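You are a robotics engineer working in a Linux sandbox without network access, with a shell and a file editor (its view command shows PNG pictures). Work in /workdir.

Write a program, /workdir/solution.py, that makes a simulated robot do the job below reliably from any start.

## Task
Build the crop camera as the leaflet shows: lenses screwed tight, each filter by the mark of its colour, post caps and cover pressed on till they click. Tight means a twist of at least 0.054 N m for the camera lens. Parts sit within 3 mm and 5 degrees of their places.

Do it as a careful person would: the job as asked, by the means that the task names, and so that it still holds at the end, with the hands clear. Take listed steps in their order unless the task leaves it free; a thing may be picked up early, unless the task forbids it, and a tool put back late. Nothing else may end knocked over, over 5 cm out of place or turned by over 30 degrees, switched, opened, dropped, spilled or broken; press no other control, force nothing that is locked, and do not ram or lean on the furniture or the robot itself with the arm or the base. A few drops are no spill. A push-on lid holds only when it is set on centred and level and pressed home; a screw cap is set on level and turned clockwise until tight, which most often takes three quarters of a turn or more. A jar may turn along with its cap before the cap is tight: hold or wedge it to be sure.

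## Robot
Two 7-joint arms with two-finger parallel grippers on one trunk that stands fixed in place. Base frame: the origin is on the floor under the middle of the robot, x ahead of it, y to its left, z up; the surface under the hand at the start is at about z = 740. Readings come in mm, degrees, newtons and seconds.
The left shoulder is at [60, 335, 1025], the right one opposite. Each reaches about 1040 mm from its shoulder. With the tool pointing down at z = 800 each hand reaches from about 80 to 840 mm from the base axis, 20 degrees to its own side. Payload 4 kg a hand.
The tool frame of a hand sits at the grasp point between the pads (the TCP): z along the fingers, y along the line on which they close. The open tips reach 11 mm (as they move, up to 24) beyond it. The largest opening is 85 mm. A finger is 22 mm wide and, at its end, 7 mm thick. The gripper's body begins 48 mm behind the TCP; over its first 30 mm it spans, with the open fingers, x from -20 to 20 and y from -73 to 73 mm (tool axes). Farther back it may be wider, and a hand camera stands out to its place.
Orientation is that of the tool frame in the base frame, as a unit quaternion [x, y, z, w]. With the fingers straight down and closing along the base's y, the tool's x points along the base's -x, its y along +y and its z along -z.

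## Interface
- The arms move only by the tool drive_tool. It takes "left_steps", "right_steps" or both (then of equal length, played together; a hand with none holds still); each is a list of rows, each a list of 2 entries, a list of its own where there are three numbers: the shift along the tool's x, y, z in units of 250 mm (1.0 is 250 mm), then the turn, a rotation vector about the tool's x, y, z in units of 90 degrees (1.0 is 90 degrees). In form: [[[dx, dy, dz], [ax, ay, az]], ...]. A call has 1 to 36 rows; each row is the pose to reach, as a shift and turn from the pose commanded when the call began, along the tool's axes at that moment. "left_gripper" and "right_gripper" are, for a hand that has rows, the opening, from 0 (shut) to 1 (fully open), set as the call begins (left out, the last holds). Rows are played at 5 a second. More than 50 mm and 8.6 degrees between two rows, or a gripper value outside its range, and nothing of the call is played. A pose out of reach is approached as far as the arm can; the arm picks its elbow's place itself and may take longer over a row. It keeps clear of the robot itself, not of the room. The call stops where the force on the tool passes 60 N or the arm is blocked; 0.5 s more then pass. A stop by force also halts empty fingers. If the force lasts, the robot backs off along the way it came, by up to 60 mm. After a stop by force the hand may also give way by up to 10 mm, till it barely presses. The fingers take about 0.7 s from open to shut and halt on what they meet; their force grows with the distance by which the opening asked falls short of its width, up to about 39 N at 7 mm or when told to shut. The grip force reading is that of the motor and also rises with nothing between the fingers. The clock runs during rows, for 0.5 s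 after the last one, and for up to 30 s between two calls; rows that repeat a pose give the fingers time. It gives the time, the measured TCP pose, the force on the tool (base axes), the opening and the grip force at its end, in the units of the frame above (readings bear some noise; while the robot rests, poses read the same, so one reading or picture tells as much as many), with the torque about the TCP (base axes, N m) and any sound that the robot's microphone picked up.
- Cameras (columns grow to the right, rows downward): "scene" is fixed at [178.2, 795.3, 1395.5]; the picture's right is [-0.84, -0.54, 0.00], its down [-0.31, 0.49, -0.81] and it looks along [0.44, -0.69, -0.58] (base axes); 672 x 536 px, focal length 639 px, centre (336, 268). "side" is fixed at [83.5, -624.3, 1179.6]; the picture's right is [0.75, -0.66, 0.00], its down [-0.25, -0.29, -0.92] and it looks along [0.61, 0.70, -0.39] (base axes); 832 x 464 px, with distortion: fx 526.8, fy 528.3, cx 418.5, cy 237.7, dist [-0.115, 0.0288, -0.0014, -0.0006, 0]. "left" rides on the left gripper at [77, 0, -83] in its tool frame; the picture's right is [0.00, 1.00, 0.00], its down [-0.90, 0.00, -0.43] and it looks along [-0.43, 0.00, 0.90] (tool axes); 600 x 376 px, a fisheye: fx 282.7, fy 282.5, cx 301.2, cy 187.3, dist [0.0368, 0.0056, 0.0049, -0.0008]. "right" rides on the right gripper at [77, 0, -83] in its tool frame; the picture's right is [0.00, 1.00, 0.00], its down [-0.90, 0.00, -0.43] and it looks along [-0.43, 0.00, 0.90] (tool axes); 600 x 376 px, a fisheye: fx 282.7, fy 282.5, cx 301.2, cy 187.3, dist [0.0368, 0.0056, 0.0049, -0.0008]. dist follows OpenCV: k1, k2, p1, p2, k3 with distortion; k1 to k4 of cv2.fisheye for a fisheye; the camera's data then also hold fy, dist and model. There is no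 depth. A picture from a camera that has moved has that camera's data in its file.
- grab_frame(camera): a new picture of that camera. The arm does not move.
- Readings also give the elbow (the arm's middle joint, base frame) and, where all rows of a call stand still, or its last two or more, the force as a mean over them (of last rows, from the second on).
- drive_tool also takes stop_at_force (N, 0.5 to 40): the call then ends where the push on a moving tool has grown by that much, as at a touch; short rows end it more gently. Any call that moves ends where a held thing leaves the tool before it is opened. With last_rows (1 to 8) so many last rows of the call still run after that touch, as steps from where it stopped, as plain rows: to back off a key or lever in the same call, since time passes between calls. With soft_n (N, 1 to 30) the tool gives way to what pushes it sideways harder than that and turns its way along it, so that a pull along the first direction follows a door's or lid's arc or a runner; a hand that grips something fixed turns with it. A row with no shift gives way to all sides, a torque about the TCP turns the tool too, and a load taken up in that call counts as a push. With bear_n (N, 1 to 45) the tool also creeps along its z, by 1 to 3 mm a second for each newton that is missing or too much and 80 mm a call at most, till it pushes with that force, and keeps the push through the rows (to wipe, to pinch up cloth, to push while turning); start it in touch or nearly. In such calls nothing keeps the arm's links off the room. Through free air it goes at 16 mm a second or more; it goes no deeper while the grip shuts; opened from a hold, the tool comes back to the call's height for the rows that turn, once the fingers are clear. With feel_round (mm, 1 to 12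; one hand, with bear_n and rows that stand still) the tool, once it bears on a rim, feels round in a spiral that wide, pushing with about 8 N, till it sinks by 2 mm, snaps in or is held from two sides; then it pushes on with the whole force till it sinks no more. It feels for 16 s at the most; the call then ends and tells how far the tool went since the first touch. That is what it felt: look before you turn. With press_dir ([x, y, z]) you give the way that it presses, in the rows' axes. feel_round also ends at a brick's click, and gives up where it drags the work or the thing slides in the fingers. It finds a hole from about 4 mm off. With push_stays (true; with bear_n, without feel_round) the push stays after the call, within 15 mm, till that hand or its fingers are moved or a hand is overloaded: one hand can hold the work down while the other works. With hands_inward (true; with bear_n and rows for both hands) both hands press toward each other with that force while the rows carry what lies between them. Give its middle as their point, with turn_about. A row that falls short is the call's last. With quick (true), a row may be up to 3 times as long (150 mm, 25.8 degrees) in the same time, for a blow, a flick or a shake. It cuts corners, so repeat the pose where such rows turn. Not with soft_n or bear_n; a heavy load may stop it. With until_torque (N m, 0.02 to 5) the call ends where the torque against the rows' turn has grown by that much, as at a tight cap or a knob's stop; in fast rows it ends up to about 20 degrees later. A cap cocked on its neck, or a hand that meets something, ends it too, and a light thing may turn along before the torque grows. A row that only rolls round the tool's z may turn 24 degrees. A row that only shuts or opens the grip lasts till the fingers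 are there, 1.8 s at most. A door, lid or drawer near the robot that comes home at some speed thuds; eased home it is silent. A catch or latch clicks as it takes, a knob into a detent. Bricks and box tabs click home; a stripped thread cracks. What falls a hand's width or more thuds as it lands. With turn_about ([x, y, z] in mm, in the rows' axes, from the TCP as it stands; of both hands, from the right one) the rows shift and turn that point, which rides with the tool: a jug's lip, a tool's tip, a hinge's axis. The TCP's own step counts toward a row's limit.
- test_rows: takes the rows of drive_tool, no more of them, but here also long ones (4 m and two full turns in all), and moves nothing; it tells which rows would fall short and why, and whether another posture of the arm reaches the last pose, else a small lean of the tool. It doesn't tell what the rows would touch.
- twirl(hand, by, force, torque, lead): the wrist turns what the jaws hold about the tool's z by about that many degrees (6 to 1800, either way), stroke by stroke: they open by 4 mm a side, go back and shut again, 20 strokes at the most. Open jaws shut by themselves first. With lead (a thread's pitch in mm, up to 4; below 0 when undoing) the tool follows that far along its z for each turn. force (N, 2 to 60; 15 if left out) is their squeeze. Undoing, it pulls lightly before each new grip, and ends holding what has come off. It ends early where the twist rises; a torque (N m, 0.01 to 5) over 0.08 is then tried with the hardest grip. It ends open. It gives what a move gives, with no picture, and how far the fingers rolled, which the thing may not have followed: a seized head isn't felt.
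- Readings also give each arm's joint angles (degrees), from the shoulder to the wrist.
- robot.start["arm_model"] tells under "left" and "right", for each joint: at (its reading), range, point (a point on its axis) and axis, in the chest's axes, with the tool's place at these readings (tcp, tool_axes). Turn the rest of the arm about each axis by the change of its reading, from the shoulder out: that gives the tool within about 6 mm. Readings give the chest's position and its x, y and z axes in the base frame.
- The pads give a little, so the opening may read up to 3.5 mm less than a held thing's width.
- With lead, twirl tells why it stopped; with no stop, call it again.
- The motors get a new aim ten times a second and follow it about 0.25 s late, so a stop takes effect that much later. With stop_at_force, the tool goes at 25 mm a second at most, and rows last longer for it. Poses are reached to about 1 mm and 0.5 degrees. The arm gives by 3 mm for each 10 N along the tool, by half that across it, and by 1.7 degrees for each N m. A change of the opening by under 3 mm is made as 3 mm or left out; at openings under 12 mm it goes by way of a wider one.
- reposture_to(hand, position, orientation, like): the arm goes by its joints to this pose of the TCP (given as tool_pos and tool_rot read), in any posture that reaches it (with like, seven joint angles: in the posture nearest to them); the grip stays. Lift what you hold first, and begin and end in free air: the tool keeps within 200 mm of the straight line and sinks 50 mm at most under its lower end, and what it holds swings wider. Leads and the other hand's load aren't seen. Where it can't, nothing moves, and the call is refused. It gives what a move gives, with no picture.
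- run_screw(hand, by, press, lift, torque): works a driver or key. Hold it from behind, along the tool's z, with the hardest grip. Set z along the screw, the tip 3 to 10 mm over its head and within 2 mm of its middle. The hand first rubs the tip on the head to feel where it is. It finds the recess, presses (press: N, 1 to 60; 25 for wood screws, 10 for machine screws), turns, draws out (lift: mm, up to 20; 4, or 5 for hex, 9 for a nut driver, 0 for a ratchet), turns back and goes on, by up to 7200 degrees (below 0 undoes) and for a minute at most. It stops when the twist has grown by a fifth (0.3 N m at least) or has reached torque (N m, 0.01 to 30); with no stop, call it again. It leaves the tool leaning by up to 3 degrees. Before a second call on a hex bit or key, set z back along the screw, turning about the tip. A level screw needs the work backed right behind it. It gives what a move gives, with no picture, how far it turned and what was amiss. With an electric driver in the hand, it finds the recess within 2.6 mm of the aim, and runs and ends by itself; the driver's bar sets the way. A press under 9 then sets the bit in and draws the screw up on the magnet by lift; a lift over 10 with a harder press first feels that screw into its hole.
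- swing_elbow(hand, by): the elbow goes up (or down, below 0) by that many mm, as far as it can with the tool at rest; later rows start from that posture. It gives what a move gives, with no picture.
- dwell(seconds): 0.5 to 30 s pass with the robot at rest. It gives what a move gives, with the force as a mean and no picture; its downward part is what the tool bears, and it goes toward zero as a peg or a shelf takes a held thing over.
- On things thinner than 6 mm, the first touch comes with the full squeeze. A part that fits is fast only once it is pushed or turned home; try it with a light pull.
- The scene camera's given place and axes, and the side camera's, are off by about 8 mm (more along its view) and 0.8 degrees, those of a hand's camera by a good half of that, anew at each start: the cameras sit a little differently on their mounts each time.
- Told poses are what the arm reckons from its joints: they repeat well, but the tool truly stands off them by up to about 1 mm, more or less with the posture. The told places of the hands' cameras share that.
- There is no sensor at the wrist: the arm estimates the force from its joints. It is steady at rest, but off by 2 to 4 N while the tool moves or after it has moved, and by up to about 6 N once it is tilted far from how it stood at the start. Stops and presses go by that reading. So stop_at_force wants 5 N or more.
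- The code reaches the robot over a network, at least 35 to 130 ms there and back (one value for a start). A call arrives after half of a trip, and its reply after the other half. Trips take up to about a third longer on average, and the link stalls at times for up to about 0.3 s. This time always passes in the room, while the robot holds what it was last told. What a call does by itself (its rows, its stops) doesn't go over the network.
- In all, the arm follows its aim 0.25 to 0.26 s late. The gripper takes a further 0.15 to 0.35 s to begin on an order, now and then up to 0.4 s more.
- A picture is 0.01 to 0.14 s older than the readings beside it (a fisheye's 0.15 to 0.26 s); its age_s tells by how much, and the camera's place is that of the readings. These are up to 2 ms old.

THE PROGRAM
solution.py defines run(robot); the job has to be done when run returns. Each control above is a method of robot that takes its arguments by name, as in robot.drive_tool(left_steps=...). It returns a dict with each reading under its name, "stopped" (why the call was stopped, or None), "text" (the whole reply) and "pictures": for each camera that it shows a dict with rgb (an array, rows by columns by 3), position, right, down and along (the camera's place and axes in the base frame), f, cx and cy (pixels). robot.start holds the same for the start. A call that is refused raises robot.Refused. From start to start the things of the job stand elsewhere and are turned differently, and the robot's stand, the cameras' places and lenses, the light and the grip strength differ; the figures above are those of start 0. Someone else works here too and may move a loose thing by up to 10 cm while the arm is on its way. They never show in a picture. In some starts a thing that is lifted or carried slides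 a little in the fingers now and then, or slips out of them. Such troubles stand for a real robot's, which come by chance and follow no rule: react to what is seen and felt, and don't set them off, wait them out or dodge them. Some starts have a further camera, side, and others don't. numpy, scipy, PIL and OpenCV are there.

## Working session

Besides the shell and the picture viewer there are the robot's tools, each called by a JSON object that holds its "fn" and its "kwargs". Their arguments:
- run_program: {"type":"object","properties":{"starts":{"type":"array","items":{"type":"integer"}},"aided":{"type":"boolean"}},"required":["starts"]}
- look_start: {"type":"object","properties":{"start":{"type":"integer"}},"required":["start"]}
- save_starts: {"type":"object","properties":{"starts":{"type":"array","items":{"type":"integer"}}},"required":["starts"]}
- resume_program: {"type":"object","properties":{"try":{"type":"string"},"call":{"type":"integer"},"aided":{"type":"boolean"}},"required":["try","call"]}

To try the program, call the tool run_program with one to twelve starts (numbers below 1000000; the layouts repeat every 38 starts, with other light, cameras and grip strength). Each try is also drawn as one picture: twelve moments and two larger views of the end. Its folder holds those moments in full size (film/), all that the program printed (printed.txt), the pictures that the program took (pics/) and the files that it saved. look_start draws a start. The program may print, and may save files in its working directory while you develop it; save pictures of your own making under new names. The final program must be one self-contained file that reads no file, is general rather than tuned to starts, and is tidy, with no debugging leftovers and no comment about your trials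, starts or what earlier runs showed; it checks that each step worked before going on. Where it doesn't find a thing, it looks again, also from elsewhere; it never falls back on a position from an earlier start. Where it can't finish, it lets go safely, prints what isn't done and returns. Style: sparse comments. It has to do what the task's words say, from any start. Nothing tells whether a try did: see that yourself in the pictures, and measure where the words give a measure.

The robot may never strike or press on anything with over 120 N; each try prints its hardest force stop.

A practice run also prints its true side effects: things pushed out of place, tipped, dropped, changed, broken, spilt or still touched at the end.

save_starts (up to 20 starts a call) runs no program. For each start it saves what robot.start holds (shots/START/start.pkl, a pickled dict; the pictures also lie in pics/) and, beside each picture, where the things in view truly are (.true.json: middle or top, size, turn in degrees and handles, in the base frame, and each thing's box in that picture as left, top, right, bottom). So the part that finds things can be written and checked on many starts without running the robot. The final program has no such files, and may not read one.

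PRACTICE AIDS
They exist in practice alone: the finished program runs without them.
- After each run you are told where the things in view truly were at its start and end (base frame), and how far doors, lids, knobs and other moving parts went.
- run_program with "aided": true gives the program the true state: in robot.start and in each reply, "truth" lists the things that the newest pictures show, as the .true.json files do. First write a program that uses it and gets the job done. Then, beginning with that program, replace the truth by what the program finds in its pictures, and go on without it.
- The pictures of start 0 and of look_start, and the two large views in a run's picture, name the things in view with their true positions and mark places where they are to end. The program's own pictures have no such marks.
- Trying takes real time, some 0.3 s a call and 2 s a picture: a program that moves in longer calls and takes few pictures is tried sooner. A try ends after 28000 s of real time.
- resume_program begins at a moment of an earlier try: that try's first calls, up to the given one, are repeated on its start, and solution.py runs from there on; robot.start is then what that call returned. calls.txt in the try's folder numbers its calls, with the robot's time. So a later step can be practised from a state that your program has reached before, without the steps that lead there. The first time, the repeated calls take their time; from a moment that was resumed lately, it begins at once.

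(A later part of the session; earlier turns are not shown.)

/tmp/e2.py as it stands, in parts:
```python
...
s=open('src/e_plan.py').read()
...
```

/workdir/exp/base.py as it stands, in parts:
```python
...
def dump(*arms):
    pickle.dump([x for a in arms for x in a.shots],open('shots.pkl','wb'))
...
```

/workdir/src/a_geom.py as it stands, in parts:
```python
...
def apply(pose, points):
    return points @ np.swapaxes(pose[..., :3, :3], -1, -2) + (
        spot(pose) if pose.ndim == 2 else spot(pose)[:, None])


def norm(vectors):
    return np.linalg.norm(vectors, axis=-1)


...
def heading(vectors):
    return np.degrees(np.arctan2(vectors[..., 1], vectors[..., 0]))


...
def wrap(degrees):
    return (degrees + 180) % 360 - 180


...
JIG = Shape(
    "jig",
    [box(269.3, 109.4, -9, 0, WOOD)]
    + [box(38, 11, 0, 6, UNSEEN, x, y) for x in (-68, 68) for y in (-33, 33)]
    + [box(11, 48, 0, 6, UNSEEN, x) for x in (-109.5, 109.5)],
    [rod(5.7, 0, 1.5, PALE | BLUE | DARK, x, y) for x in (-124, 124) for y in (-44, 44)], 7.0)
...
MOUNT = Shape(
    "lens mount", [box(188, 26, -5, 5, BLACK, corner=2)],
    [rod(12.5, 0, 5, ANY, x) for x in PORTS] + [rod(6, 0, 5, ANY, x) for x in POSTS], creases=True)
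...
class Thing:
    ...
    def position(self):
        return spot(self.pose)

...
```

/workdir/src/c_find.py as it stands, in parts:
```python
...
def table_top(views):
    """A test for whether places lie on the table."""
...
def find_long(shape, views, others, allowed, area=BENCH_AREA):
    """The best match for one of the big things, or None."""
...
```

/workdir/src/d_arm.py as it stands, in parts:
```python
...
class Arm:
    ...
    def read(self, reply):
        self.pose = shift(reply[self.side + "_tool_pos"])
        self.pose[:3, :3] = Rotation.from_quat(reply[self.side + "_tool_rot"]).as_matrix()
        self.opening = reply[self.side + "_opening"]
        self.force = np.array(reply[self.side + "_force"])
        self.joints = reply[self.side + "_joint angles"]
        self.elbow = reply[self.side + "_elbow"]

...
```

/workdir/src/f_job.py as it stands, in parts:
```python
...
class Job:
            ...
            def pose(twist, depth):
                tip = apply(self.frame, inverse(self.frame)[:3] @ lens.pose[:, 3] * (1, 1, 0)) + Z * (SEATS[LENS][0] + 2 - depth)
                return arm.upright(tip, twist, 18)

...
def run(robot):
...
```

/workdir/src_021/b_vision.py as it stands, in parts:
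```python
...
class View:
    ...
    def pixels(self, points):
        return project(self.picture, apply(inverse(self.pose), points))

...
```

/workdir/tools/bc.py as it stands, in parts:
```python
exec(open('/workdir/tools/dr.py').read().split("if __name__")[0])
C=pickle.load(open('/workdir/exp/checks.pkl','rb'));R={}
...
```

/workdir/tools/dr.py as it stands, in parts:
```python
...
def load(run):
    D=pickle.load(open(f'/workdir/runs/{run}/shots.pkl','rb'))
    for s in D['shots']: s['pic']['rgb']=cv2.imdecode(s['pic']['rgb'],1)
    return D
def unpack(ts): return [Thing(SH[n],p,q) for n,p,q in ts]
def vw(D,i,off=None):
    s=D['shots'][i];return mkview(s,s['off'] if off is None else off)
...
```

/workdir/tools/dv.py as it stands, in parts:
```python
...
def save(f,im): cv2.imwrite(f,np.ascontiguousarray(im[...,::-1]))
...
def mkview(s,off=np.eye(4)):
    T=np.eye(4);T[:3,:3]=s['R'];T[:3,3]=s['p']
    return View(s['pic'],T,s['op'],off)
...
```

```bash
cd /workdir; sed -n 60,125p runs/022_start77/log.txt | grep -v "^      <" | cut -c1-170; echo ...; sed -n 255,334p runs/022_start77/log.txt | grep -v "take_lens/move\|attempt/move\|work " | cut -c1-250
```

```text
#45 119s l set_in/creep 16 [660.1,-47.4,794.0 yaw 90 tilt 8 roll -0] F 1,1,1 op 43.3   ['stopped in row 16 (left hand): force']
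    down 0.07 
#46 120s l let_go/grip 1 [659.7,-46.8,793.8 yaw 90 tilt 8 roll -0] F 2,0,0 op 58.4   
#47 122s l bring/let_go 5 [659.7,-47.3,839.3 yaw 90 tilt 8 roll -0] F 0,-0,-1 op 58.4   
#48 124s l check_seat/move 5 [659.7,-47.4,839.3 yaw 90 tilt 8 roll -0] F 1,-0,-0 op 85.3   
    work 0.63 404 <jig q0.00 659.9,-49.8,767.0 t0 y-90 | ERR -0.1,0.2,0.0 t0 y-90> 
    work 0.62 267 <jig q0.00 659.6,-49.7,767.0 t0 y-90 | ERR -0.4,0.3,0.0 t0 y-90> 
    check <board q0.63 659.4,-49.6,770.4 t1 y-90 | ERR 0.4,-0.6,0.4 t0 y-90> -0.14,0.06,-0.13 0.94 True S17
#50 128s l park/travel 17 [379.9,449.8,1000.9 yaw 139 tilt 0 roll 0] F 0,-0,0 op 85.3 q -17,8,4,107,-1,66,62 e1442  
#51 132s r look_at/travel 15 [703.5,-83.5,838.4 yaw -34 tilt 13 roll 3] F -1,-1,-0 op 85.3 q 13,75,-26,16,13,95,125 e1137  
    work 0.64 373 <jig q0.00 659.0,-49.4,767.0 t0 y-90 | ERR -1.0,0.6,0.0 t0 y-90> 
    work 0.60 264 <jig q0.00 658.9,-49.3,767.0 t0 y-90 | ERR -1.1,0.7,0.0 t0 y-90> 
    marks [[1.0, 0.0, 0.0, 0.0], [0.0, 1.0, 0.0, 0.0], [0.0, 0.0, 1.0, 0.0], [0.0, 0.0, 0.0, 1.0]] (0, 1, 2, 3) 
    plan 0 7.89 right [763.8,-17.4,768.0 yaw -107 tilt 22 roll 0] 
    plan 5 8.07 right [769.5,1.7,768.0 yaw -107 tilt 22 roll 0] 
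#53 136s r look_at/travel 11 [774.3,-0.8,832.2 yaw -95 tilt 18 roll 5] F 0,-2,0 op 85.3 q 17,76,-22,16,8,77,64 e1129  
    update <lens mount q0.68 787.3,61.0,745.0 t0 y73 | ERR 0.3,0.0,0.0 t0 y-107> S19
    evidence 0.68 
    plan 0 7.67 right [763.9,-16.6,768.1 yaw -107 tilt 22 roll -0] 
    plan 5 7.92 right [763.9,-16.6,768.1 yaw -107 tilt 22 roll -0] 
#55 139s r approach/travel 4 [764.2,-17.1,800.6 yaw -107 tilt 22 roll -0] F 3,-2,-0 op 85.3 q 11,72,-23,34,4,63,56 e1157  
    update <lens mount q0.63 787.2,61.0,745.0 t0 y73 | ERR 0.2,0.0,-0.0 t0 y-107> S20
    evidence 0.53 
#57 141s r pick/grip 1 [764.1,-17.0,800.5 yaw -107 tilt 22 roll -0] F 3,-2,-1 op 36.4   
#58 142s r pick/move 2 [764.1,-17.3,790.7 yaw -107 tilt 22 roll -0] F 2,-1,-0 op 36.4   
#59 144s r pick/creep 8 [763.9,-17.0,767.8 yaw -107 tilt 22 roll -0] F 0,-3,-1 op 36.4   
#60 145s r pick/grip 1 [763.9,-17.0,768.1 yaw -107 tilt 22 roll -0] F -0,-2,-0 op 26.0   
#61 147s r bring/pick 7 [764.0,-17.1,806.7 yaw -107 tilt 22 roll -0] F 3,-1,-4 op 26.0   
    load <lens mount q0.70 787.5,61.0,783.2 t0 y74 | ERR -0.5,0.0,0.2 t0 y-107> change 0.19,0.01,0.21 S21
    goal 0.57 [658.7,-130.9,795.3 yaw -90 tilt 22 roll -0] 
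#63 149s r line_up/travel 6 [664.2,-125.7,835.5 yaw -91 tilt 22 roll -0] F 2,0,-1 op 0.0 q -5,57,-31,66,5,56,75 e1256  ['stopped in row 4 (right hand): the held thing lef
    TROUBLE right arm: stopped in row 4 (right hand): the held thing left the tool; the commanded pose is now the measured one 
#64 150s r recover/grip 1 [664.4,-125.5,835.4 yaw -91 tilt 22 roll -0] F 1,-0,-1 op 6.0   
#65 152s r recover/move 4 [664.9,-124.8,875.7 yaw -91 tilt 22 roll -0] F 2,-0,-2 op 6.0   
#66 154s r look_at/travel 5 [681.1,-98.7,880.2 yaw -75 tilt 14 roll -0] F 2,-2,-1 op 85.3 q 5,60,-29,45,12,78,83 e1236  
#68 157s r look_at/travel 16 [609.5,-50.1,881.0 yaw -174 tilt 14 roll -0] F 3,-2,-1 op 85.3 q 32,41,4,80,3,46,-25 e1342  
    update <red filter q0.84 537.9,-94.8,745.9 t0 y-30 | ERR -0.1,0.2,-0.1 t0 y142> S23
    stock
    plan 0 6.99 right [751.4,-23.8,774.0 yaw -97 tilt 19 roll 19] 
    plan 5 5.50 right [751.9,-23.9,772.6 yaw -97 tilt 19 roll 19] 
#70 164s r look_at/travel 12 [751.9,-56.0,843.3 yaw -100 tilt 14 roll -0] F 2,-3,-0 op 85.3 q 13,71,-21,24,8,79,60 e1163  
    update <lens mount q0.49 765.4,2.4,745.0 t0 y83 | ERR 0.4,0.4,0.0 t180 y-97> S24
    evidence 0.51 
    plan 0 8.91 right [760.3,-41.4,768.1 yaw -97 tilt 22 roll -0] 
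    plan 5 8.68 right [761.8,-28.5,768.1 yaw -97 tilt 22 roll -0] 
#72 167s r approach/travel 4 [760.5,-42.0,800.0 yaw -97 tilt 22 roll -0] F 0,-1,-2 op 85.3 q 9,74,-26,28,5,71,68 e1140  
    update <lens mount q0.51 765.4,2.5,744.9 t0 y83 | ERR 0.4,0.5,-0.1 t180 y-97> S25
    evidence 0.52 
#74 169s r pick/grip 1 [760.6,-42.0,800.5 yaw -97 tilt 22 roll -0] F 0,-1,-2 op 36.4   
#75 170s r pick/move 2 [760.1,-42.0,790.0 yaw -97 tilt 22 roll -0] F -0,-0,-2 op 36.4   
#76 173s r pick/creep 8 [759.8,-41.4,767.3 yaw -97 tilt 22 roll -0] F 4,-1,2 op 36.4   ['stopped in row 8 (right hand): force']
#77 174s r pick/grip 1 [759.9,-41.4,767.5 yaw -97 tilt 22 roll -0] F 4,-1,2 op 26.0   
...
#161 314s r line_up/move 4 [660.1,-10.6,811.6 yaw -90 tilt 55 roll -0] F 1,-0,-0 op 18.1   
    load <lens q0.48 660.3,8.3,794.8 t0 y-162 | ERR 0.3,1.3,0.8 t1 y-90> change 0.02,0.10,0.03 S46
#163 315s r line_up/move 3 [660.3,-10.7,809.7 yaw -90 tilt 55 roll -0] F 1,-1,0 op 18.1   
#164 317s r set_in/creep 7 [660.3,-10.9,800.1 yaw -90 tilt 55 roll 0] F 1,-1,4 op 18.1   
    down -2.21 
#165 319s r let_go/grip 1 [661.0,-10.8,799.6 yaw -90 tilt 56 roll 0] F 4,0,3 op 25.2   
#166 320s r bring/let_go 5 [659.6,-11.0,843.3 yaw -90 tilt 55 roll 0] F 0,-3,-2 op 25.6   
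#167 323s r check_seat/move 5 [659.7,-10.7,842.5 yaw -90 tilt 55 roll 0] F 0,-2,-2 op 84.8   
    check <lens q0.55 659.8,7.8,784.4 t2 y-101 | ERR -0.2,0.8,2.4 t0 y-89> 0.33,-0.44,-1.05 0.97 True S47
#169 327s r park/travel 16 [379.9,-450.3,999.2 yaw -116 tilt 0 roll -0] F 0,0,2 op 84.8 q -28,8,-9,107,1,65,83 e1441  
#170 331s l attempt/travel 17 [659.0,6.8,840.7 yaw -109 tilt 0 roll -0] F -1,0,0 op 50.4 q 36,64,26,40,-24,80,-90 e1209  
#174 335s l take_lens/creep 4 [659.9,6.7,810.5 yaw -109 tilt 0 roll -0] F -0,-1,-0 op 24.4   
#175 336s l take_lens/grip 1 [660.0,6.9,812.1 yaw -109 tilt 0 roll -0] F -1,-1,2 op 18.1   
#176 341s l attempt/spin 12 [660.2,6.3,811.9 yaw -4 tilt 0 roll -0] F -0,-1,3 op 18.1 q 14,73,-57,40,54,83,137 e1152 T0.00 
#177 342s l attempt/grip 1 [660.1,6.6,810.3 yaw -4 tilt 0 roll 0] F -0,-0,0 op 22.8   
#179 347s l attempt/spin 12 [660.5,7.0,822.6 yaw -109 tilt 0 roll 0] F 1,0,-1 op 22.8 q 43,69,52,42,-48,83,-82 e1174 T-0.09 
#181 349s l take_lens/creep 4 [660.5,6.5,810.1 yaw -109 tilt 0 roll 0] F 1,1,1 op 22.8   
#182 350s l take_lens/grip 1 [660.4,6.5,810.2 yaw -109 tilt 0 roll 0] F 1,1,1 op 17.6   
#183 355s l attempt/spin 12 [660.3,6.5,810.3 yaw -4 tilt 0 roll 0] F -1,-1,2 op 17.6 q 16,70,-46,41,44,80,139 e1170 T0.12 
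#184 357s l attempt/grip 1 [660.2,6.7,809.7 yaw -4 tilt 0 roll -0] F -0,-0,0 op 22.8   
#186 362s l attempt/spin 12 [660.4,6.4,821.8 yaw -109 tilt 0 roll 0] F -1,0,1 op 22.8 q 43,69,54,43,-49,84,-81 e1171 T-0.02 
#188 364s l take_lens/creep 4 [660.2,6.4,810.0 yaw -109 tilt 0 roll 0] F 0,0,1 op 22.8   
#189 365s l take_lens/grip 1 [660.3,6.7,809.8 yaw -109 tilt 0 roll 0] F -0,0,1 op 18.1   
#190 370s l attempt/spin 12 [660.0,6.3,809.9 yaw -4 tilt 0 roll -0] F 2,1,3 op 18.1 q 14,72,-54,41,51,82,137 e1158 T-0.07 
#191 371s l attempt/grip 1 [659.9,6.4,808.6 yaw -3 tilt 0 roll -0] F 1,1,0 op 22.8   
#193 377s l attempt/spin 12 [659.5,6.7,820.5 yaw -109 tilt 0 roll 0] F -0,0,1 op 22.4 q 43,69,52,43,-48,83,-82 e1174 T0.00 
#195 379s l take_lens/creep 4 [659.7,6.5,809.2 yaw -109 tilt 0 roll 0] F -0,0,1 op 22.4   
#196 380s l take_lens/grip 1 [659.8,6.6,809.0 yaw -109 tilt 0 roll 0] F -0,0,2 op 18.1   
#197 385s l attempt/spin 12 [661.0,6.8,809.0 yaw -4 tilt 0 roll -0] F 0,-0,1 op 18.1 q 16,71,-49,40,46,81,139 e1164 T-0.11 
#198 386s l attempt/grip 1 [659.9,6.2,808.3 yaw -4 tilt 0 roll -0] F -0,-1,1 op 22.8   
#200 390s l attempt/spin 6 [660.1,6.3,820.3 yaw 132 tilt 0 roll 0] F -1,-0,-0 op 22.8 q 41,67,44,43,-41,81,36 e1184 T-0.17 
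#202 392s l take_lens/creep 4 [660.5,6.2,808.5 yaw 131 tilt 0 roll 0] F -0,0,1 op 22.8   
#203 399s l persist/attempt 0 [660.1,7.0,808.4 yaw 51 tilt 0 roll 0] F -0,0,-0 op 26.5  T-0.03 ['fingers rolled: 80.0', 'strokes: 2']
#205 402s l attempt/spin 4 [659.8,6.5,822.5 yaw 131 tilt 0 roll 0] F 2,0,1 op 26.5 q 42,68,48,42,-45,82,37 e1179 T-0.05 
#207 404s l take_lens/creep 4 [660.5,6.7,808.8 yaw 131 tilt 0 roll 0] F 1,-0,1 op 26.5   
#208 412s l persist/attempt 0 [660.6,6.7,808.6 yaw 51 tilt 0 roll -0] F 1,-0,0 op 26.5  T0.02 ['fingers rolled: 80.0', 'strokes: 2']
#210 414s l attempt/spin 4 [660.6,7.0,822.6 yaw 131 tilt 0 roll 0] F -0,-1,-1 op 26.5 q 42,68,47,43,-44,82,37 e1182 T0.00 
#212 416s l take_lens/creep 4 [660.1,7.5,808.2 yaw 131 tilt 0 roll 0] F 0,-0,-0 op 26.5   
#213 424s l persist/attempt 0 [659.7,7.5,808.6 yaw 51 tilt 0 roll -0] F -1,-0,-0 op 26.5  T-0.04 ['fingers rolled: 80.0', 'strokes: 2']
#215 427s l attempt/spin 4 [660.2,7.2,822.8 yaw 132 tilt 0 roll 0] F 1,-0,-0 op 26.5 q 42,67,46,42,-43,82,36 e1182 T-0.10 
#217 429s l take_lens/creep 4 [660.6,6.9,808.6 yaw 132 tilt 0 roll -0] F 1,-0,1 op 26.5   
#218 436s l persist/attempt 0 [660.7,7.2,808.7 yaw 51 tilt 0 roll 0] F 0,0,1 op 26.5  T-0.03 ['fingers rolled: 80.0', 'strokes: 2']
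#220 439s l attempt/spin 4 [660.3,7.0,822.9 yaw 131 tilt 0 roll 0] F 0,-0,-1 op 26.5 q 41,68,46,41,-42,82,36 e1181 T-0.05 
#222 441s l take_lens/creep 4 [660.3,6.8,808.5 yaw 131 tilt 0 roll 0] F -0,-0,0 op 26.5   
#223 448s l persist/attempt 0 [659.8,7.0,809.1 yaw 51 tilt 0 roll 0] F 0,1,-1 op 26.5  T-0.08 ['fingers rolled: 80.0', 'strokes: 2']
#225 451s l attempt/spin 4 [660.2,7.2,822.9 yaw 131 tilt 0 roll 0] F 1,0,1 op 26.5 q 42,68,50,42,-46,83,38 e1176 T-0.04 
#227 453s l take_lens/creep 4 [660.1,7.1,808.6 yaw 131 tilt 0 roll 0] F 1,0,1 op 26.5   
#228 461s l persist/attempt 0 [660.3,7.7,808.9 yaw 51 tilt 0 roll -0] F 0,1,-0 op 26.5  T0.05 ['fingers rolled: 80.0', 'strokes: 2']
    TROUBLE a lens does not come tight 
#230 463s l recover/grip 1 [660.2,7.9,821.9 yaw 51 tilt 0 roll -0] F 0,0,1 op 32.3   
#231 464s l recover/move 4 [660.3,7.8,862.9 yaw 51 tilt 0 roll -0] F 1,0,-0 op 32.3   
```

```bash
cd /workdir; export OMP_NUM_THREADS=1 OPENBLAS_NUM_THREADS=1; cat tools/dr.py | head -70; python3 tools/dr.py 022_start77 3 520 19:raw 24:raw 23:raw 20:raw 25:raw 29:raw
```

```text
exec(open('/workdir/tools/dv.py').read())
SH={s.name:s for s in [JIG,BACK,BOARD,MOUNT,COVER,CAP,LENS,RACK,TRAY,LEAFLET,*FILTERS.values()]}
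def load(run):
    D=pickle.load(open(f'/workdir/runs/{run}/shots.pkl','rb'))
    for s in D['shots']: s['pic']['rgb']=cv2.imdecode(s['pic']['rgb'],1)
    return D
def unpack(ts): return [Thing(SH[n],p,q) for n,p,q in ts]
def vw(D,i,off=None):
    s=D['shots'][i];return mkview(s,s['off'] if off is None else off)
if __name__=='__main__':
    # dr.py run cols size item...   item = shot[:tag] or shot:raw or shot:full
    D=load(sys.argv[1]);cols=int(sys.argv[2]);size=int(sys.argv[3]);ims=[]
    for it in sys.argv[4:]:
        i,_,tag=it.partition(':');i=int(i);v=vw(D,i)
        if tag=='raw': im=cv2.resize(v.picture['rgb'],(size,size*376//600),interpolation=cv2.INTER_CUBIC);cv2.putText(im,str(i),(2,11),0,0.4,(255,255,0),1);ims.append(im);continue
        ds=[d for d in D['draws'] if d['shot']==i and (tag in('','full') or d['tag']==tag)]
        if tag=='full':
            ims.append(overlay(v,unpack(ds[-1]['things']+ds[-1]['others']),size=(size,size*376//600),full=True,text=str(i)));continue
        for d in ds:
            if tag or d['tag']!='work':
                ts=unpack(d['things']);ims.append(overlay(v,ts,[o for o in unpack(d['others']) if o.shape is not ts[0].shape or norm(o.position-ts[0].position)>12],size,text='%d %s q%.2f'%(i,d['tag'],ts[0].quality)))
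    save('/workdir/v/a.png',tile(ims,cols))
```

View /workdir/v/a.png

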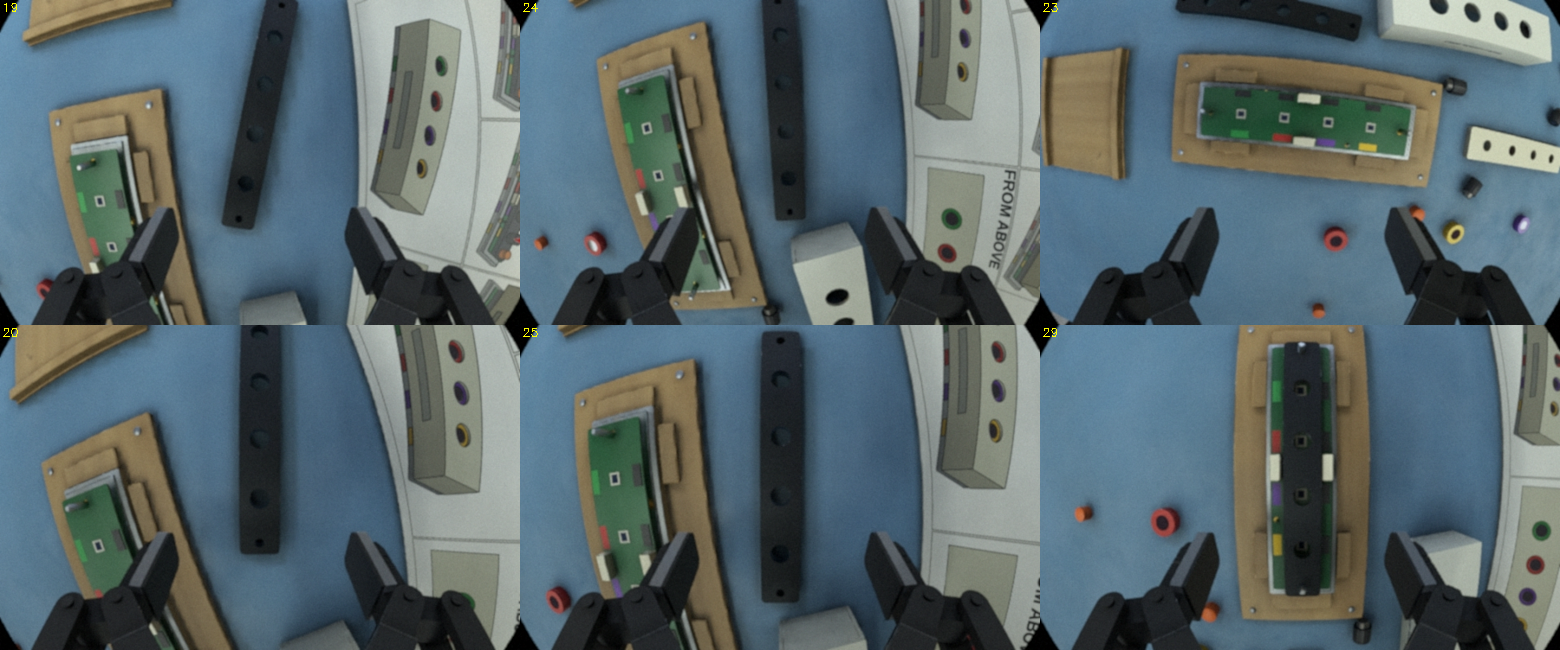

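```bash
cd /workdir; export OMP_NUM_THREADS=1 OPENBLAS_NUM_THREADS=1; sed -n 126,150p runs/022_start77/log.txt | grep -v "^      <" | cut -c1-150; cat > /tmp/t.py <<'EOF'
exec(open('/workdir/tools/dr.py').read().split("if __name__")[0])
D=load('022_start77');ims=[]
for i in (20,21,25,26,27):
    v=vw(D,i);d=[t for d in D['draws'] if d['shot']==i for t in unpack(d['things']) if t.shape is MOUNT][-1]
    u,w=np.meshgrid(np.arange(-100,100,0.13),np.arange(-16,16,0.13))
    pts=apply(d.pose,np.c_[u.ravel(),w.ravel(),np.full(u.size,5)])
    px=v.pixels(pts).reshape(*u.shape,2).astype(np.float32)
    im=cv2.remap(v.picture['rgb'],px,None,cv2.INTER_CUBIC).astype(float)
    im=np.uint8(np.clip((im-12)*5,0,255));cv2.putText(im,str(i),(2,14),0,0.5,(255,255,0),1);ims.append(im)
save('/workdir/v/a.png',np.vstack(ims))
EOF
python3 /tmp/t.py
```

```text
#78 176s r bring/pick 7 [759.8,-41.5,806.1 yaw -97 tilt 22 roll -0] F 1,-2,-3 op 26.0   
    load <lens mount q0.70 765.3,2.4,783.2 t0 y83 | ERR 0.3,0.4,0.2 t180 y-97> change -0.03,0.50,0.24 S26
    goal 1.51 [658.5,-93.6,794.7 yaw -90 tilt 22 roll 0] 
#80 178s r line_up/travel 6 [658.1,-94.3,836.0 yaw -90 tilt 22 roll -0] F 2,-2,-2 op 26.0 q -2,57,-30,65,4,56,74 e1257  
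    load <lens mount q0.57 658.3,-49.9,813.5 t0 y90 | ERR 0.3,0.1,-0.5 t180 y-90> change 0.10,-0.00,-0.20 S27
    work 0.55 184 <jig q0.00 659.4,-48.9,767.0 t0 y-90 | ERR -0.6,1.1,0.0 t0 y-90> 
    work 0.46 110 <jig q0.00 659.1,-48.9,767.0 t0 y-90 | ERR -0.9,1.1,0.0 t0 y-90> 
#82 180s r line_up/move 4 [658.2,-93.0,819.4 yaw -90 tilt 22 roll -0] F 2,-2,0 op 26.0   
    load <lens mount q0.47 658.4,-48.5,796.9 t0 y90 | ERR 0.4,0.5,-0.1 t180 y-90> change 0.03,-0.01,0.09 S28
    work 0.55 168 <jig q0.00 659.4,-48.9,767.0 t0 y-90 | ERR -0.6,1.1,0.0 t0 y-90> 
    work 0.47 108 <jig q0.00 659.6,-48.8,767.0 t0 y-90 | ERR -0.4,1.2,0.0 t0 y-90> 
#84 181s r line_up/move 3 [659.6,-93.6,817.6 yaw -90 tilt 22 roll -0] F 1,-2,-1 op 26.0   
#85 185s r set_in/creep 15 [659.6,-93.8,794.2 yaw -90 tilt 22 roll -0] F 2,-3,0 op 26.0   ['stopped in row 15 (right hand): force']
    down -0.36 
#86 186s r let_go/grip 1 [659.2,-93.4,793.9 yaw -90 tilt 22 roll 0] F 2,-3,-0 op 33.2   
#87 188s r bring/let_go 5 [658.8,-93.0,839.3 yaw -90 tilt 22 roll 0] F 2,-1,-2 op 33.2   
#88 190s r check_seat/move 5 [658.8,-93.1,838.9 yaw -90 tilt 22 roll 0] F 2,-1,-2 op 84.8   
    work 0.49 489 <jig q0.00 659.6,-49.2,767.0 t0 y-90 | ERR -0.4,0.8,0.0 t0 y-90> 
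    work 0.39 352 <jig q0.00 659.7,-49.4,767.0 t0 y-90 | ERR -0.3,0.6,0.0 t0 y-90> 
    check <lens mount q0.37 659.9,-49.8,771.5 t1 y-90 | ERR -0.1,0.2,-0.5 t180 y-90> 0.29,-0.46,-0.55 1.00 True S29
    plan 0 2.26 right [574.5,-181.2,766.6 yaw -120 tilt 0 roll 0] 
    plan 0 2.24 right [432.2,-91.1,766.7 yaw -165 tilt 0 roll 0] 
#90 195s r look_at/travel 13 [378.2,-105.4,792.4 yaw -165 tilt 14 roll -0] F 2,-1,0 op 84.8 q 50,30,14,130,-13,7,-11 e1386  
    update <post cap q0.83 430.8,-90.5,747.0 t0 y-161 | ERR -0.2,0.5,0.0 t0 y-55> S30
    evidence 0.84 
```

View /workdir/v/a.png

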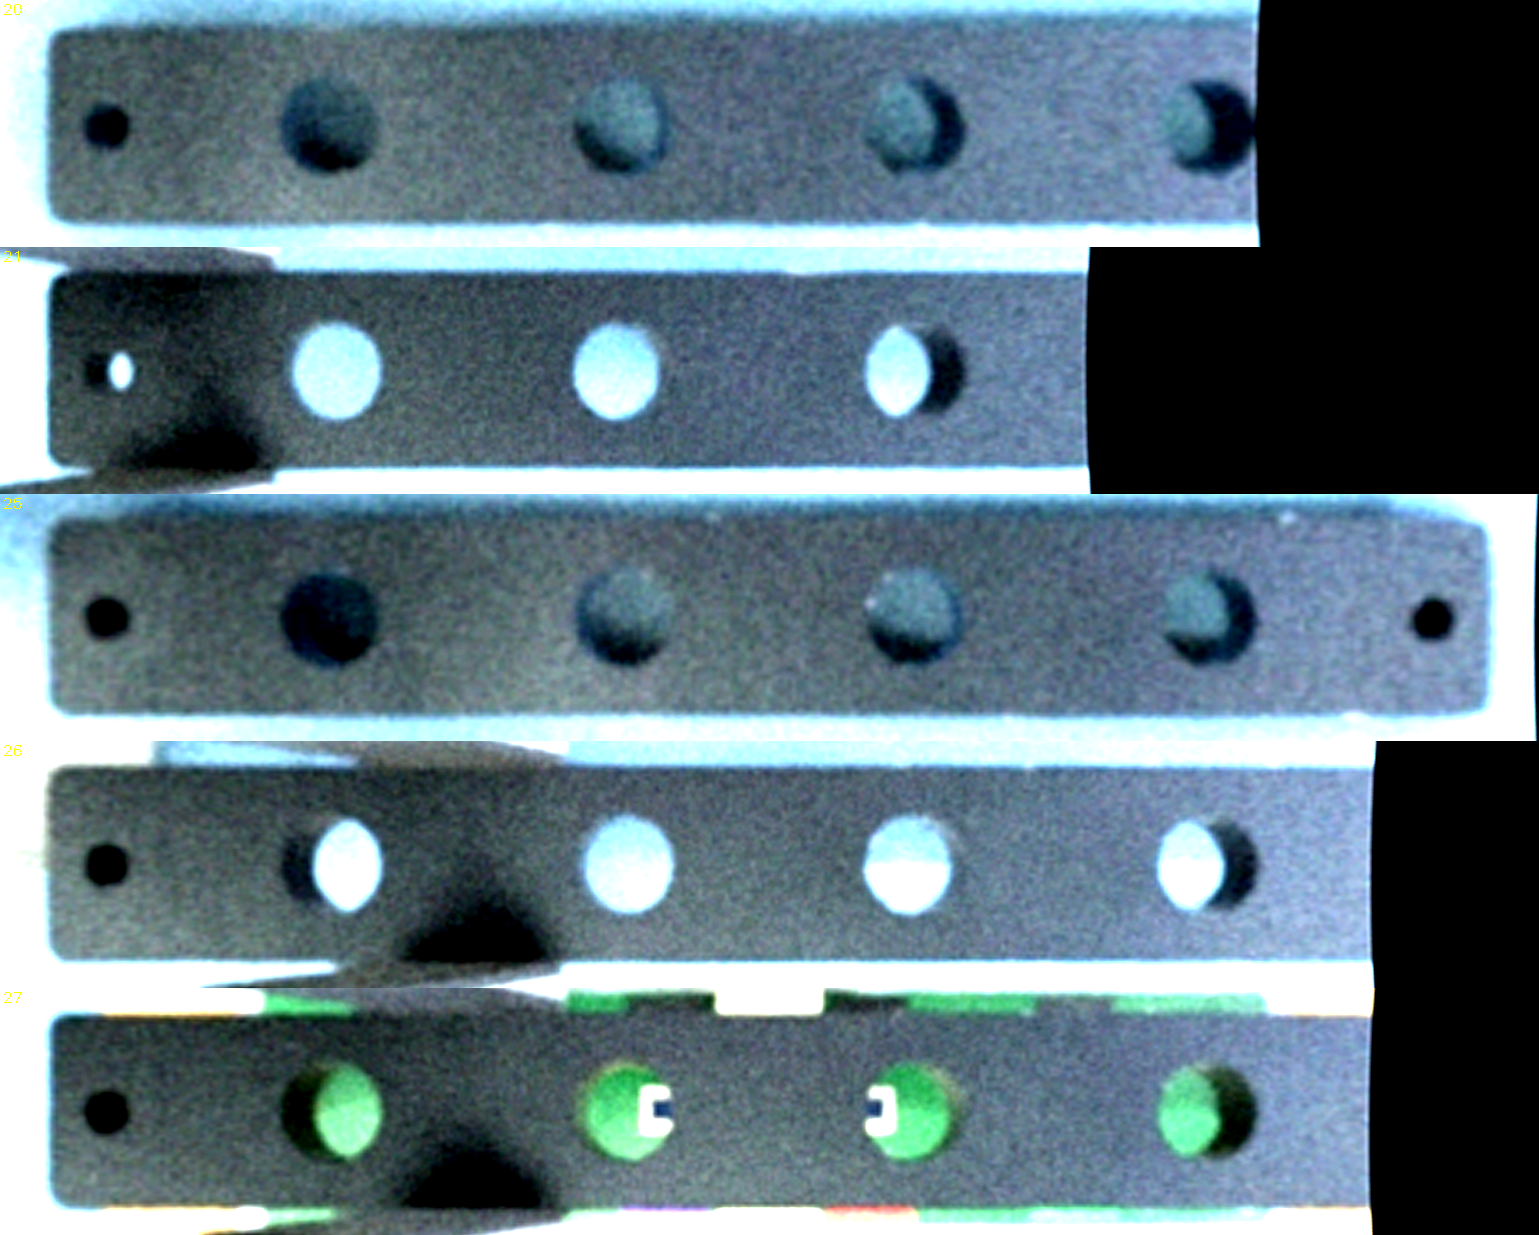

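```bash
cd /workdir; for d in runs/01[89]* runs/02*; do awk -v r=${d#runs/0} '/^    load </{p=$2; if($3!~/^q/)p=p $3} /^#/{prev=$4; n=$1; z=$6} /TROUBLE.*(slipped out|held thing left)/{print r,n,p,prev,z}' $d/log.txt; done | sed 's/_start/s/' | column -c 200; ls -d runs/01[89]* runs/02* | wc -l; sed -n 18,50p runs/022_start60/log.txt | grep -v "^      <" | cut -c1-160
```

```text
50
#29 59s l look_around/travel 7 [529.8,190.7,941.9 yaw 20 tilt 12 roll 0] F -1,1,0 op 85.2 q -8,42,-39,74,17,80,131 e1338  
#31 63s l look_around/travel 14 [566.5,290.2,939.8 yaw 110 tilt 15 roll -0] F -0,-1,-1 op 85.2 q -18,31,-21,89,-4,56,72 e1386  
#33 66s l look_around/travel 15 [663.8,185.5,935.8 yaw -160 tilt 20 roll -0] F 0,-0,-0 op 85.2 q 30,37,18,79,2,49,-38 e1358  
    TROUBLE the jig is not found 
#35 69s l recover/grip 1 [663.8,185.4,935.8 yaw -160 tilt 20 roll -0] F 0,-0,-0 op 85.2   
#36 74s l look_around/travel 20 [556.0,128.9,926.4 yaw 52 tilt 4 roll 4] F 0,2,-0 op 85.2 q 8,42,-26,72,17,75,94 e1339  
#37 76s l look_around/travel 9 [518.3,109.0,922.2 yaw 0 tilt 12 roll -0] F 0,-1,0 op 85.2 q 3,47,-41,70,22,82,138 e1314  
#39 80s l look_around/travel 14 [570.5,232.4,920.2 yaw 90 tilt 15 roll 0] F -1,0,0 op 85.2 q -12,37,-23,84,-1,60,84 e1364  
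#41 83s l look_around/travel 15 [646.9,139.5,915.9 yaw 180 tilt 20 roll 0] F 0,0,2 op 85.2 q 30,36,14,85,-2,41,-18 e1365  
#43 86s l park/travel 13 [380.1,450.0,1000.0 yaw -138 tilt 0 roll -0] F 1,-1,-1 op 85.2 q 3,8,28,108,-4,66,-16 e1441  
#44 91s r look_around/travel 20 [466.8,-237.2,951.1 yaw -90 tilt 8 roll -8] F 2,1,-1 op 85.2 q 15,25,5,93,-4,70,81 e1405  
#45 94s r look_around/travel 14 [519.3,-110.0,922.7 yaw -0 tilt 12 roll -0] F 1,0,-0 op 85.2 q 13,43,-18,70,7,80,150 e1336  
#47 98s r look_around/travel 14 [570.1,-233.4,919.3 yaw -90 tilt 15 roll 0] F 0,0,1 op 85.2 q 1,34,-1,85,-17,61,96 e1373  
#49 102s r look_around/travel 15 [645.9,-140.3,914.7 yaw -180 tilt 20 roll 0] F 1,1,-0 op 85.2 q 41,38,33,86,-20,43,-5 e1353  
#51 106s r look_at/travel 12 [567.6,192.4,882.9 yaw 111 tilt 14 roll -10] F 0,0,-0 op 85.2 q 59,71,52,21,-36,90,-111 e1158  
#53 110s r look_at/travel 17 [564.6,118.7,841.9 yaw -138 tilt 14 roll 0] F 1,-0,-0 op 85.2 q 54,52,25,69,-26,50,17 e1283  
#55 114s r look_at/travel 17 [639.2,114.1,872.6 yaw -27 tilt 15 roll 10] F 1,1,0 op 85.2 q 31,70,-3,19,-11,88,121 e1168  
    calibrated right 0.05,-5.81,8.20 -0.08,-0.18,0.01 <jig q0.00 609.2,150.8,767.0 t0 y-90 | ERR -0.8,0.8,0.0 t0 y-90> 
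#57 120s r park/travel 18 [380.1,-450.4,1000.0 yaw -80 tilt 0 roll 0] F 0,1,-1 op 85.2 q -2,8,22,108,-3,65,125 e1442  
#58 123s l look_at/travel 14 [610.4,93.7,879.6 yaw -89 tilt 14 roll -0] F -2,1,1 op 85.2 q 41,54,30,56,-11,79,-110 e1267  
#60 127s l look_at/travel 17 [556.3,168.6,840.6 yaw 161 tilt 14 roll -0] F 1,-0,-1 op 85.2 q 14,34,-6,104,7,28,-6 e1373  
#62 131s l look_at/travel 17 [644.6,195.4,870.1 yaw 51 tilt 14 roll 0] F -1,-0,-2 op 85.2 q -8,60,-42,54,23,80,106 e1239  
    calibrated left -5.17,-0.74,-10.99 0.18,0.05,-0.37 <jig q0.00 610.2,150.2,767.0 t0 y-90 | ERR 0.2,0.2,0.0 t0 y-90> 
    stockbash: column: command not found
```

```bash
cd /workdir; for d in runs/01[89]* runs/02*; do awk -v r=${d#runs/0} '/^    load </{p=$2; if($3!~/^q/)p=p $3} /^#/{prev=$4; n=$1; z=$6} /TROUBLE.*(slipped out|held thing left)/{print r,n,p,prev,z}' $d/log.txt; done | sed 's/_start/s/'; sed -n 1,18p runs/022_start60/log.txt | cut -c1-160; export OMP_NUM_THREADS=1; python3 tools/dr.py 022_start60 4 390 0:raw 1:raw 2:raw 3:raw 4:raw 5:raw 6:raw 7:raw 8:raw 9:raw 10:raw 11:raw 12:raw 13:raw 14:raw
```

```text
18s21 #502 <yellowfilter line_up/travel [591.5,-72.2,838.1
18s21 #557 <cover park/travel [378.6,-450.0,1000.1
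19s17 #55 <board pick/_dropping [670.7,232.7,809.4
19s17 #554 <redfilter travel/_dropping [503.4,-95.6,800.9
19s17 #668 <redfilter pick/_dropping [494.1,-1.2,805.0
19s17 #816 <cover pick/_dropping [697.3,-238.2,817.9
19s26 #463 <redfilter travel/_dropping [482.6,106.2,790.1
19s26 #677 <cover travel/_dropping [381.0,450.3,1001.0
20s1 #60 <board attempt/pick [758.4,-16.2,806.5
20s1 #437 <postcap put_down/travel [550.5,90.5,791.2
20s1 #602 <postcap park/travel [380.6,450.9,999.4
20s11 #62 <board attempt/pick [768.8,264.3,813.9
20s11 #417 <greenfilter line_up/travel [609.1,-104.9,827.1
20s11 #566 <cover park/travel [380.1,-450.6,999.1
20s14 #621 <purplefilter attempt/pick [623.1,-207.5,804.8
20s14 #942 <cover press/move [709.7,49.8,823.4
20s18 #37 <board line_up/travel [661.4,49.8,833.1
20s18 #156 <board park/travel [378.3,-449.5,999.3
21s25 #35  bring/pick [514.4,299.4,801.7
21s25 #548 <cover park/travel [381.4,-451.4,1000.2
21s32 #48 <board travel/move [709.5,3.6,836.0
21s32 #626 <cover park/travel [380.0,449.3,998.2
22s77 #63 <lensmount line_up/travel [664.2,-125.7,835.5
22s77 #629 <lens travel/move [380.7,450.1,1000.4
#1 2s l look_around/travel 5 [547.9,230.2,963.0 yaw 0 tilt 12 roll 0] F -2,0,0 op 85.2 q -13,48,-52,67,29,91,146 e1312  
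#3 5s l look_around/travel 14 [600.8,353.2,960.0 yaw 90 tilt 15 roll -0] F -1,-1,-3 op 85.2 q -29,42,-35,71,8,74,89 e1341  
#5 9s l look_around/travel 15 [675.7,259.7,956.0 yaw 180 tilt 20 roll 0] F -1,0,-0 op 85.2 q 6,33,-3,82,6,46,-11 e1378  
#7 12s l park/travel 11 [379.5,449.6,1000.4 yaw -152 tilt 0 roll 0] F -1,-0,0 op 85.2 q -16,7,6,107,-1,65,-6 e1442  
#8 13s r look_around/travel 4 [548.5,-229.3,962.0 yaw 0 tilt 12 roll -0] F 1,-1,0 op 85.2 q -12,46,-47,67,26,90,149 e1319  
#10 16s r look_around/travel 14 [599.7,-353.0,960.1 yaw -90 tilt 15 roll 0] F 2,0,-1 op 85.2 q -27,40,-31,71,4,73,91 e1347  
#12 20s r look_around/travel 15 [675.9,-259.6,955.8 yaw 180 tilt 20 roll -0] F 1,-1,-2 op 85.2 q 8,33,1,82,3,46,-9 e1378  
#14 26s r look_at/travel 16 [552.4,272.2,878.9 yaw 115 tilt 20 roll -18] F 0,2,-1 op 85.2 q 60,70,24,20,-8,78,-119 e1166  
#16 30s r look_at/travel 17 [569.9,213.3,840.9 yaw -133 tilt 14 roll 0] F 1,1,-2 op 85.2 q 46,61,-2,45,2,60,-1 e1229  
#18 34s r look_at/travel 17 [632.3,201.3,870.1 yaw -20 tilt 20 roll 19] F 3,-0,-2 op 85.2 q 33,73,-28,19,12,78,120 e1154  
    TROUBLE the jig is not seen well enough 
#20 40s r recover/grip 1 [632.3,201.4,870.2 yaw -20 tilt 20 roll 19] F 3,0,-2 op 85.2   
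#21 43s r look_around/travel 13 [528.2,-190.0,942.7 yaw -20 tilt 12 roll 0] F 1,1,1 op 85.2 q -4,40,-31,74,12,79,135 e1347  
#23 46s r look_around/travel 14 [566.2,-289.7,939.8 yaw -110 tilt 15 roll -0] F 2,0,-1 op 85.2 q -13,30,-13,90,-9,56,77 e1389  
#25 50s r look_around/travel 15 [663.0,-185.5,935.5 yaw 160 tilt 20 roll 0] F -0,1,-2 op 85.2 q 34,38,25,79,-4,49,-34 e1355  
#27 53s r park/travel 12 [379.1,-449.2,1000.4 yaw 120 tilt 0 roll -0] F 1,1,-1 op 85.2 q 13,8,38,108,-5,65,-32 e1441  
#28 57s l look_around/travel 20 [500.2,241.8,954.2 yaw 58 tilt 10 roll 6] F -1,-0,-0 op 85.2 q -10,33,-30,84,10,75,102 e1379  
#29 59s l look_around/travel 7 [529.8,190.7,941.9 yaw 20 tilt 12 roll 0] F -1,1,0 op 85.2 q -8,42,-39,74,17,80,131 e1338  
```

View /workdir/v/a.png

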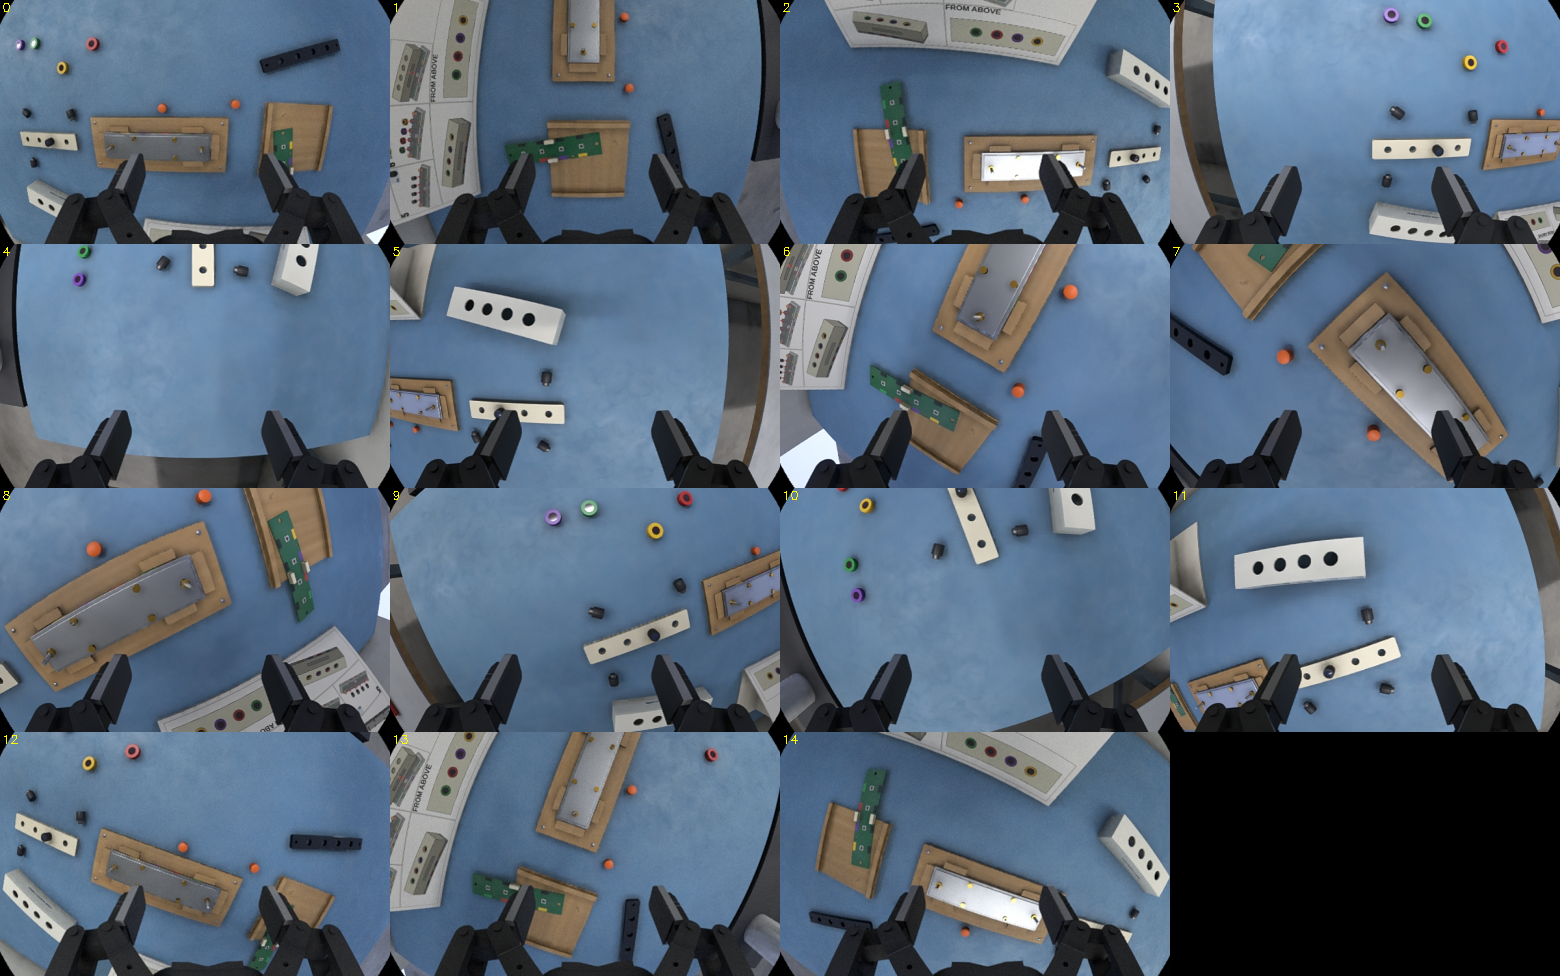

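```bash
cd /workdir; for d in runs/01[89]* runs/02*; do awk -v r=${d#runs/0} '/^END/{next} /TROUBLE.*(DROP (board|lens mount|cover))/{w=$0; sub(/.*DROP /,"",w); k="inj"} /TROUBLE.*(slipped out|held thing left)/{w=p; k="real"} /^    (load|update) </{p=$0; sub(/^[^<]*</,"",p); sub(/ q[0-9].*/,"",p)} w!="" && (w=="board"||w=="lens mount"||w=="cover") && $0 ~ "(update|fallen) <"w" q" {l=$0; sub(/^ */,"",l); print r,k,l; w=""}' $d/log.txt; done | sed 's/_start/s/' | cut -c1-140
export OMP_NUM_THREADS=1 OPENBLAS_NUM_THREADS=1; cat > tools/bj.py <<'EOF'
# benchmark of the first jig find on the survey pictures
exec(open('/workdir/tools/dr.py').read().split("if __name__")[0])
from multiprocessing import Pool
cv2.setNumThreads(1)
def job(run):
    f=f'/workdir/exp/survey_{run}.pkl'
    if not os.path.exists(f):
        D=load(run);S=[s for s in D['shots'] if s['tag']=='look_around'];pickle.dump(S[:18 if run=='022_start60' else 6],open(f,'wb'))
    S=pickle.load(open(f,'rb'));out=[]
    for k in range(0,len(S),6):
        views=[mkview(s,np.eye(4)) for s in S[k:k+6]]
        t=[t for s in S for t in s['truth'] if 'back' in t['name']]
        if not t: continue
        j=FIND(views)
        out.append((run[1:].replace('_start','s')+':%d'%k,)+((norm(j.position[:2]-t[0]['centre'][:2]),abs(wrap(2*(heading(j.pose[:,0])-90)))/2,j.quality) if j else (999,0,0)))
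    return out
FIND=lambda views:find_jig(views,table_top(views)) if 'find_jig' in globals() else find_long(JIG,views,[],table_top(views))
if __name__=='__main__':
    t0=time.time()
    with Pool(2) as p: R=sum(p.map(job,sorted(os.path.basename(d) for d in glob.glob('/workdir/runs/0[12]*') if d.split('/')[-1]>'018' and os.path.exists(d+'/shots.pkl')),1),[])
    print(len(R),'%.0fs'%(time.time()-t0),'q',np.percentile([r[3] for r in R],[0,5,20,50]).round(2),'err',np.percentile([r[1] for r in R],[50,80,95]).round(1))
    print('; '.join('%s e%.0f a%.1f q%.2f'%r for r in sorted(R,key=lambda r:-r[1])[:8]))
    print('; '.join('%s e%.0f a%.1f q%.2f'%r for r in sorted(R,key=lambda r:r[3])[:8]))
EOF
python3 tools/bj.py
```

```text
19s17 real update <lens mount q0.58 683.3,211.4,748.5 t3 y126 | ERR -0.7,0.4,-0.5 t3 y-54> S22
20s1 real update <lens mount q0.58 773.7,62.1,745.3 t0 y66 | ERR 5.7,-1.9,0.3 t0 y-114> S23
20s11 real update <lens mount q0.59 787.3,242.7,752.2 t6 y127 | ERR 0.3,-0.3,0.2 t5 y-53> S23
21s25 real update <board q0.70 514.0,300.5,748.2 t2 y10 | ERR 0.0,-0.5,0.2 t1 y10> S16
21s32 real update <board q0.67 746.8,1.4,763.2 t26 y-90 | ERR -0.2,0.4,0.2 t26 y-90> S20
22s77 real update <lens mount q0.49 765.4,2.4,745.0 t0 y83 | ERR 0.4,0.4,0.0 t180 y-97> S24
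52 62s q [0.   0.3  0.44 0.5 ] err [3.2 5.5 8.2]
22s60:6 e999 a0.0 q0.00; 22s60:0 e104 a0.2 q0.21; 21s36:0 e8 a0.2 q0.49; 20s22:0 e8 a0.1 q0.50; 20s14:0 e8 a0.2 q0.48; 22s60:12 e7 a0.1 q0.44; 20s1:0 e7 a0.0 q0.48; 19s19:0 e6 a0.5 q0.54
22s60:6 e999 a0.0 q0.00; 22s60:0 e104 a0.2 q0.21; 18s33:0 e3 a1.2 q0.29; 19s26:0 e5 a0.8 q0.31; 22s58:0 e3 a0.3 q0.40; 20s10:0 e4 a0.5 q0.41; 21s30:0 e4 a0.1 q0.42; 22s71:0 e1 a0.2 q0.42
```

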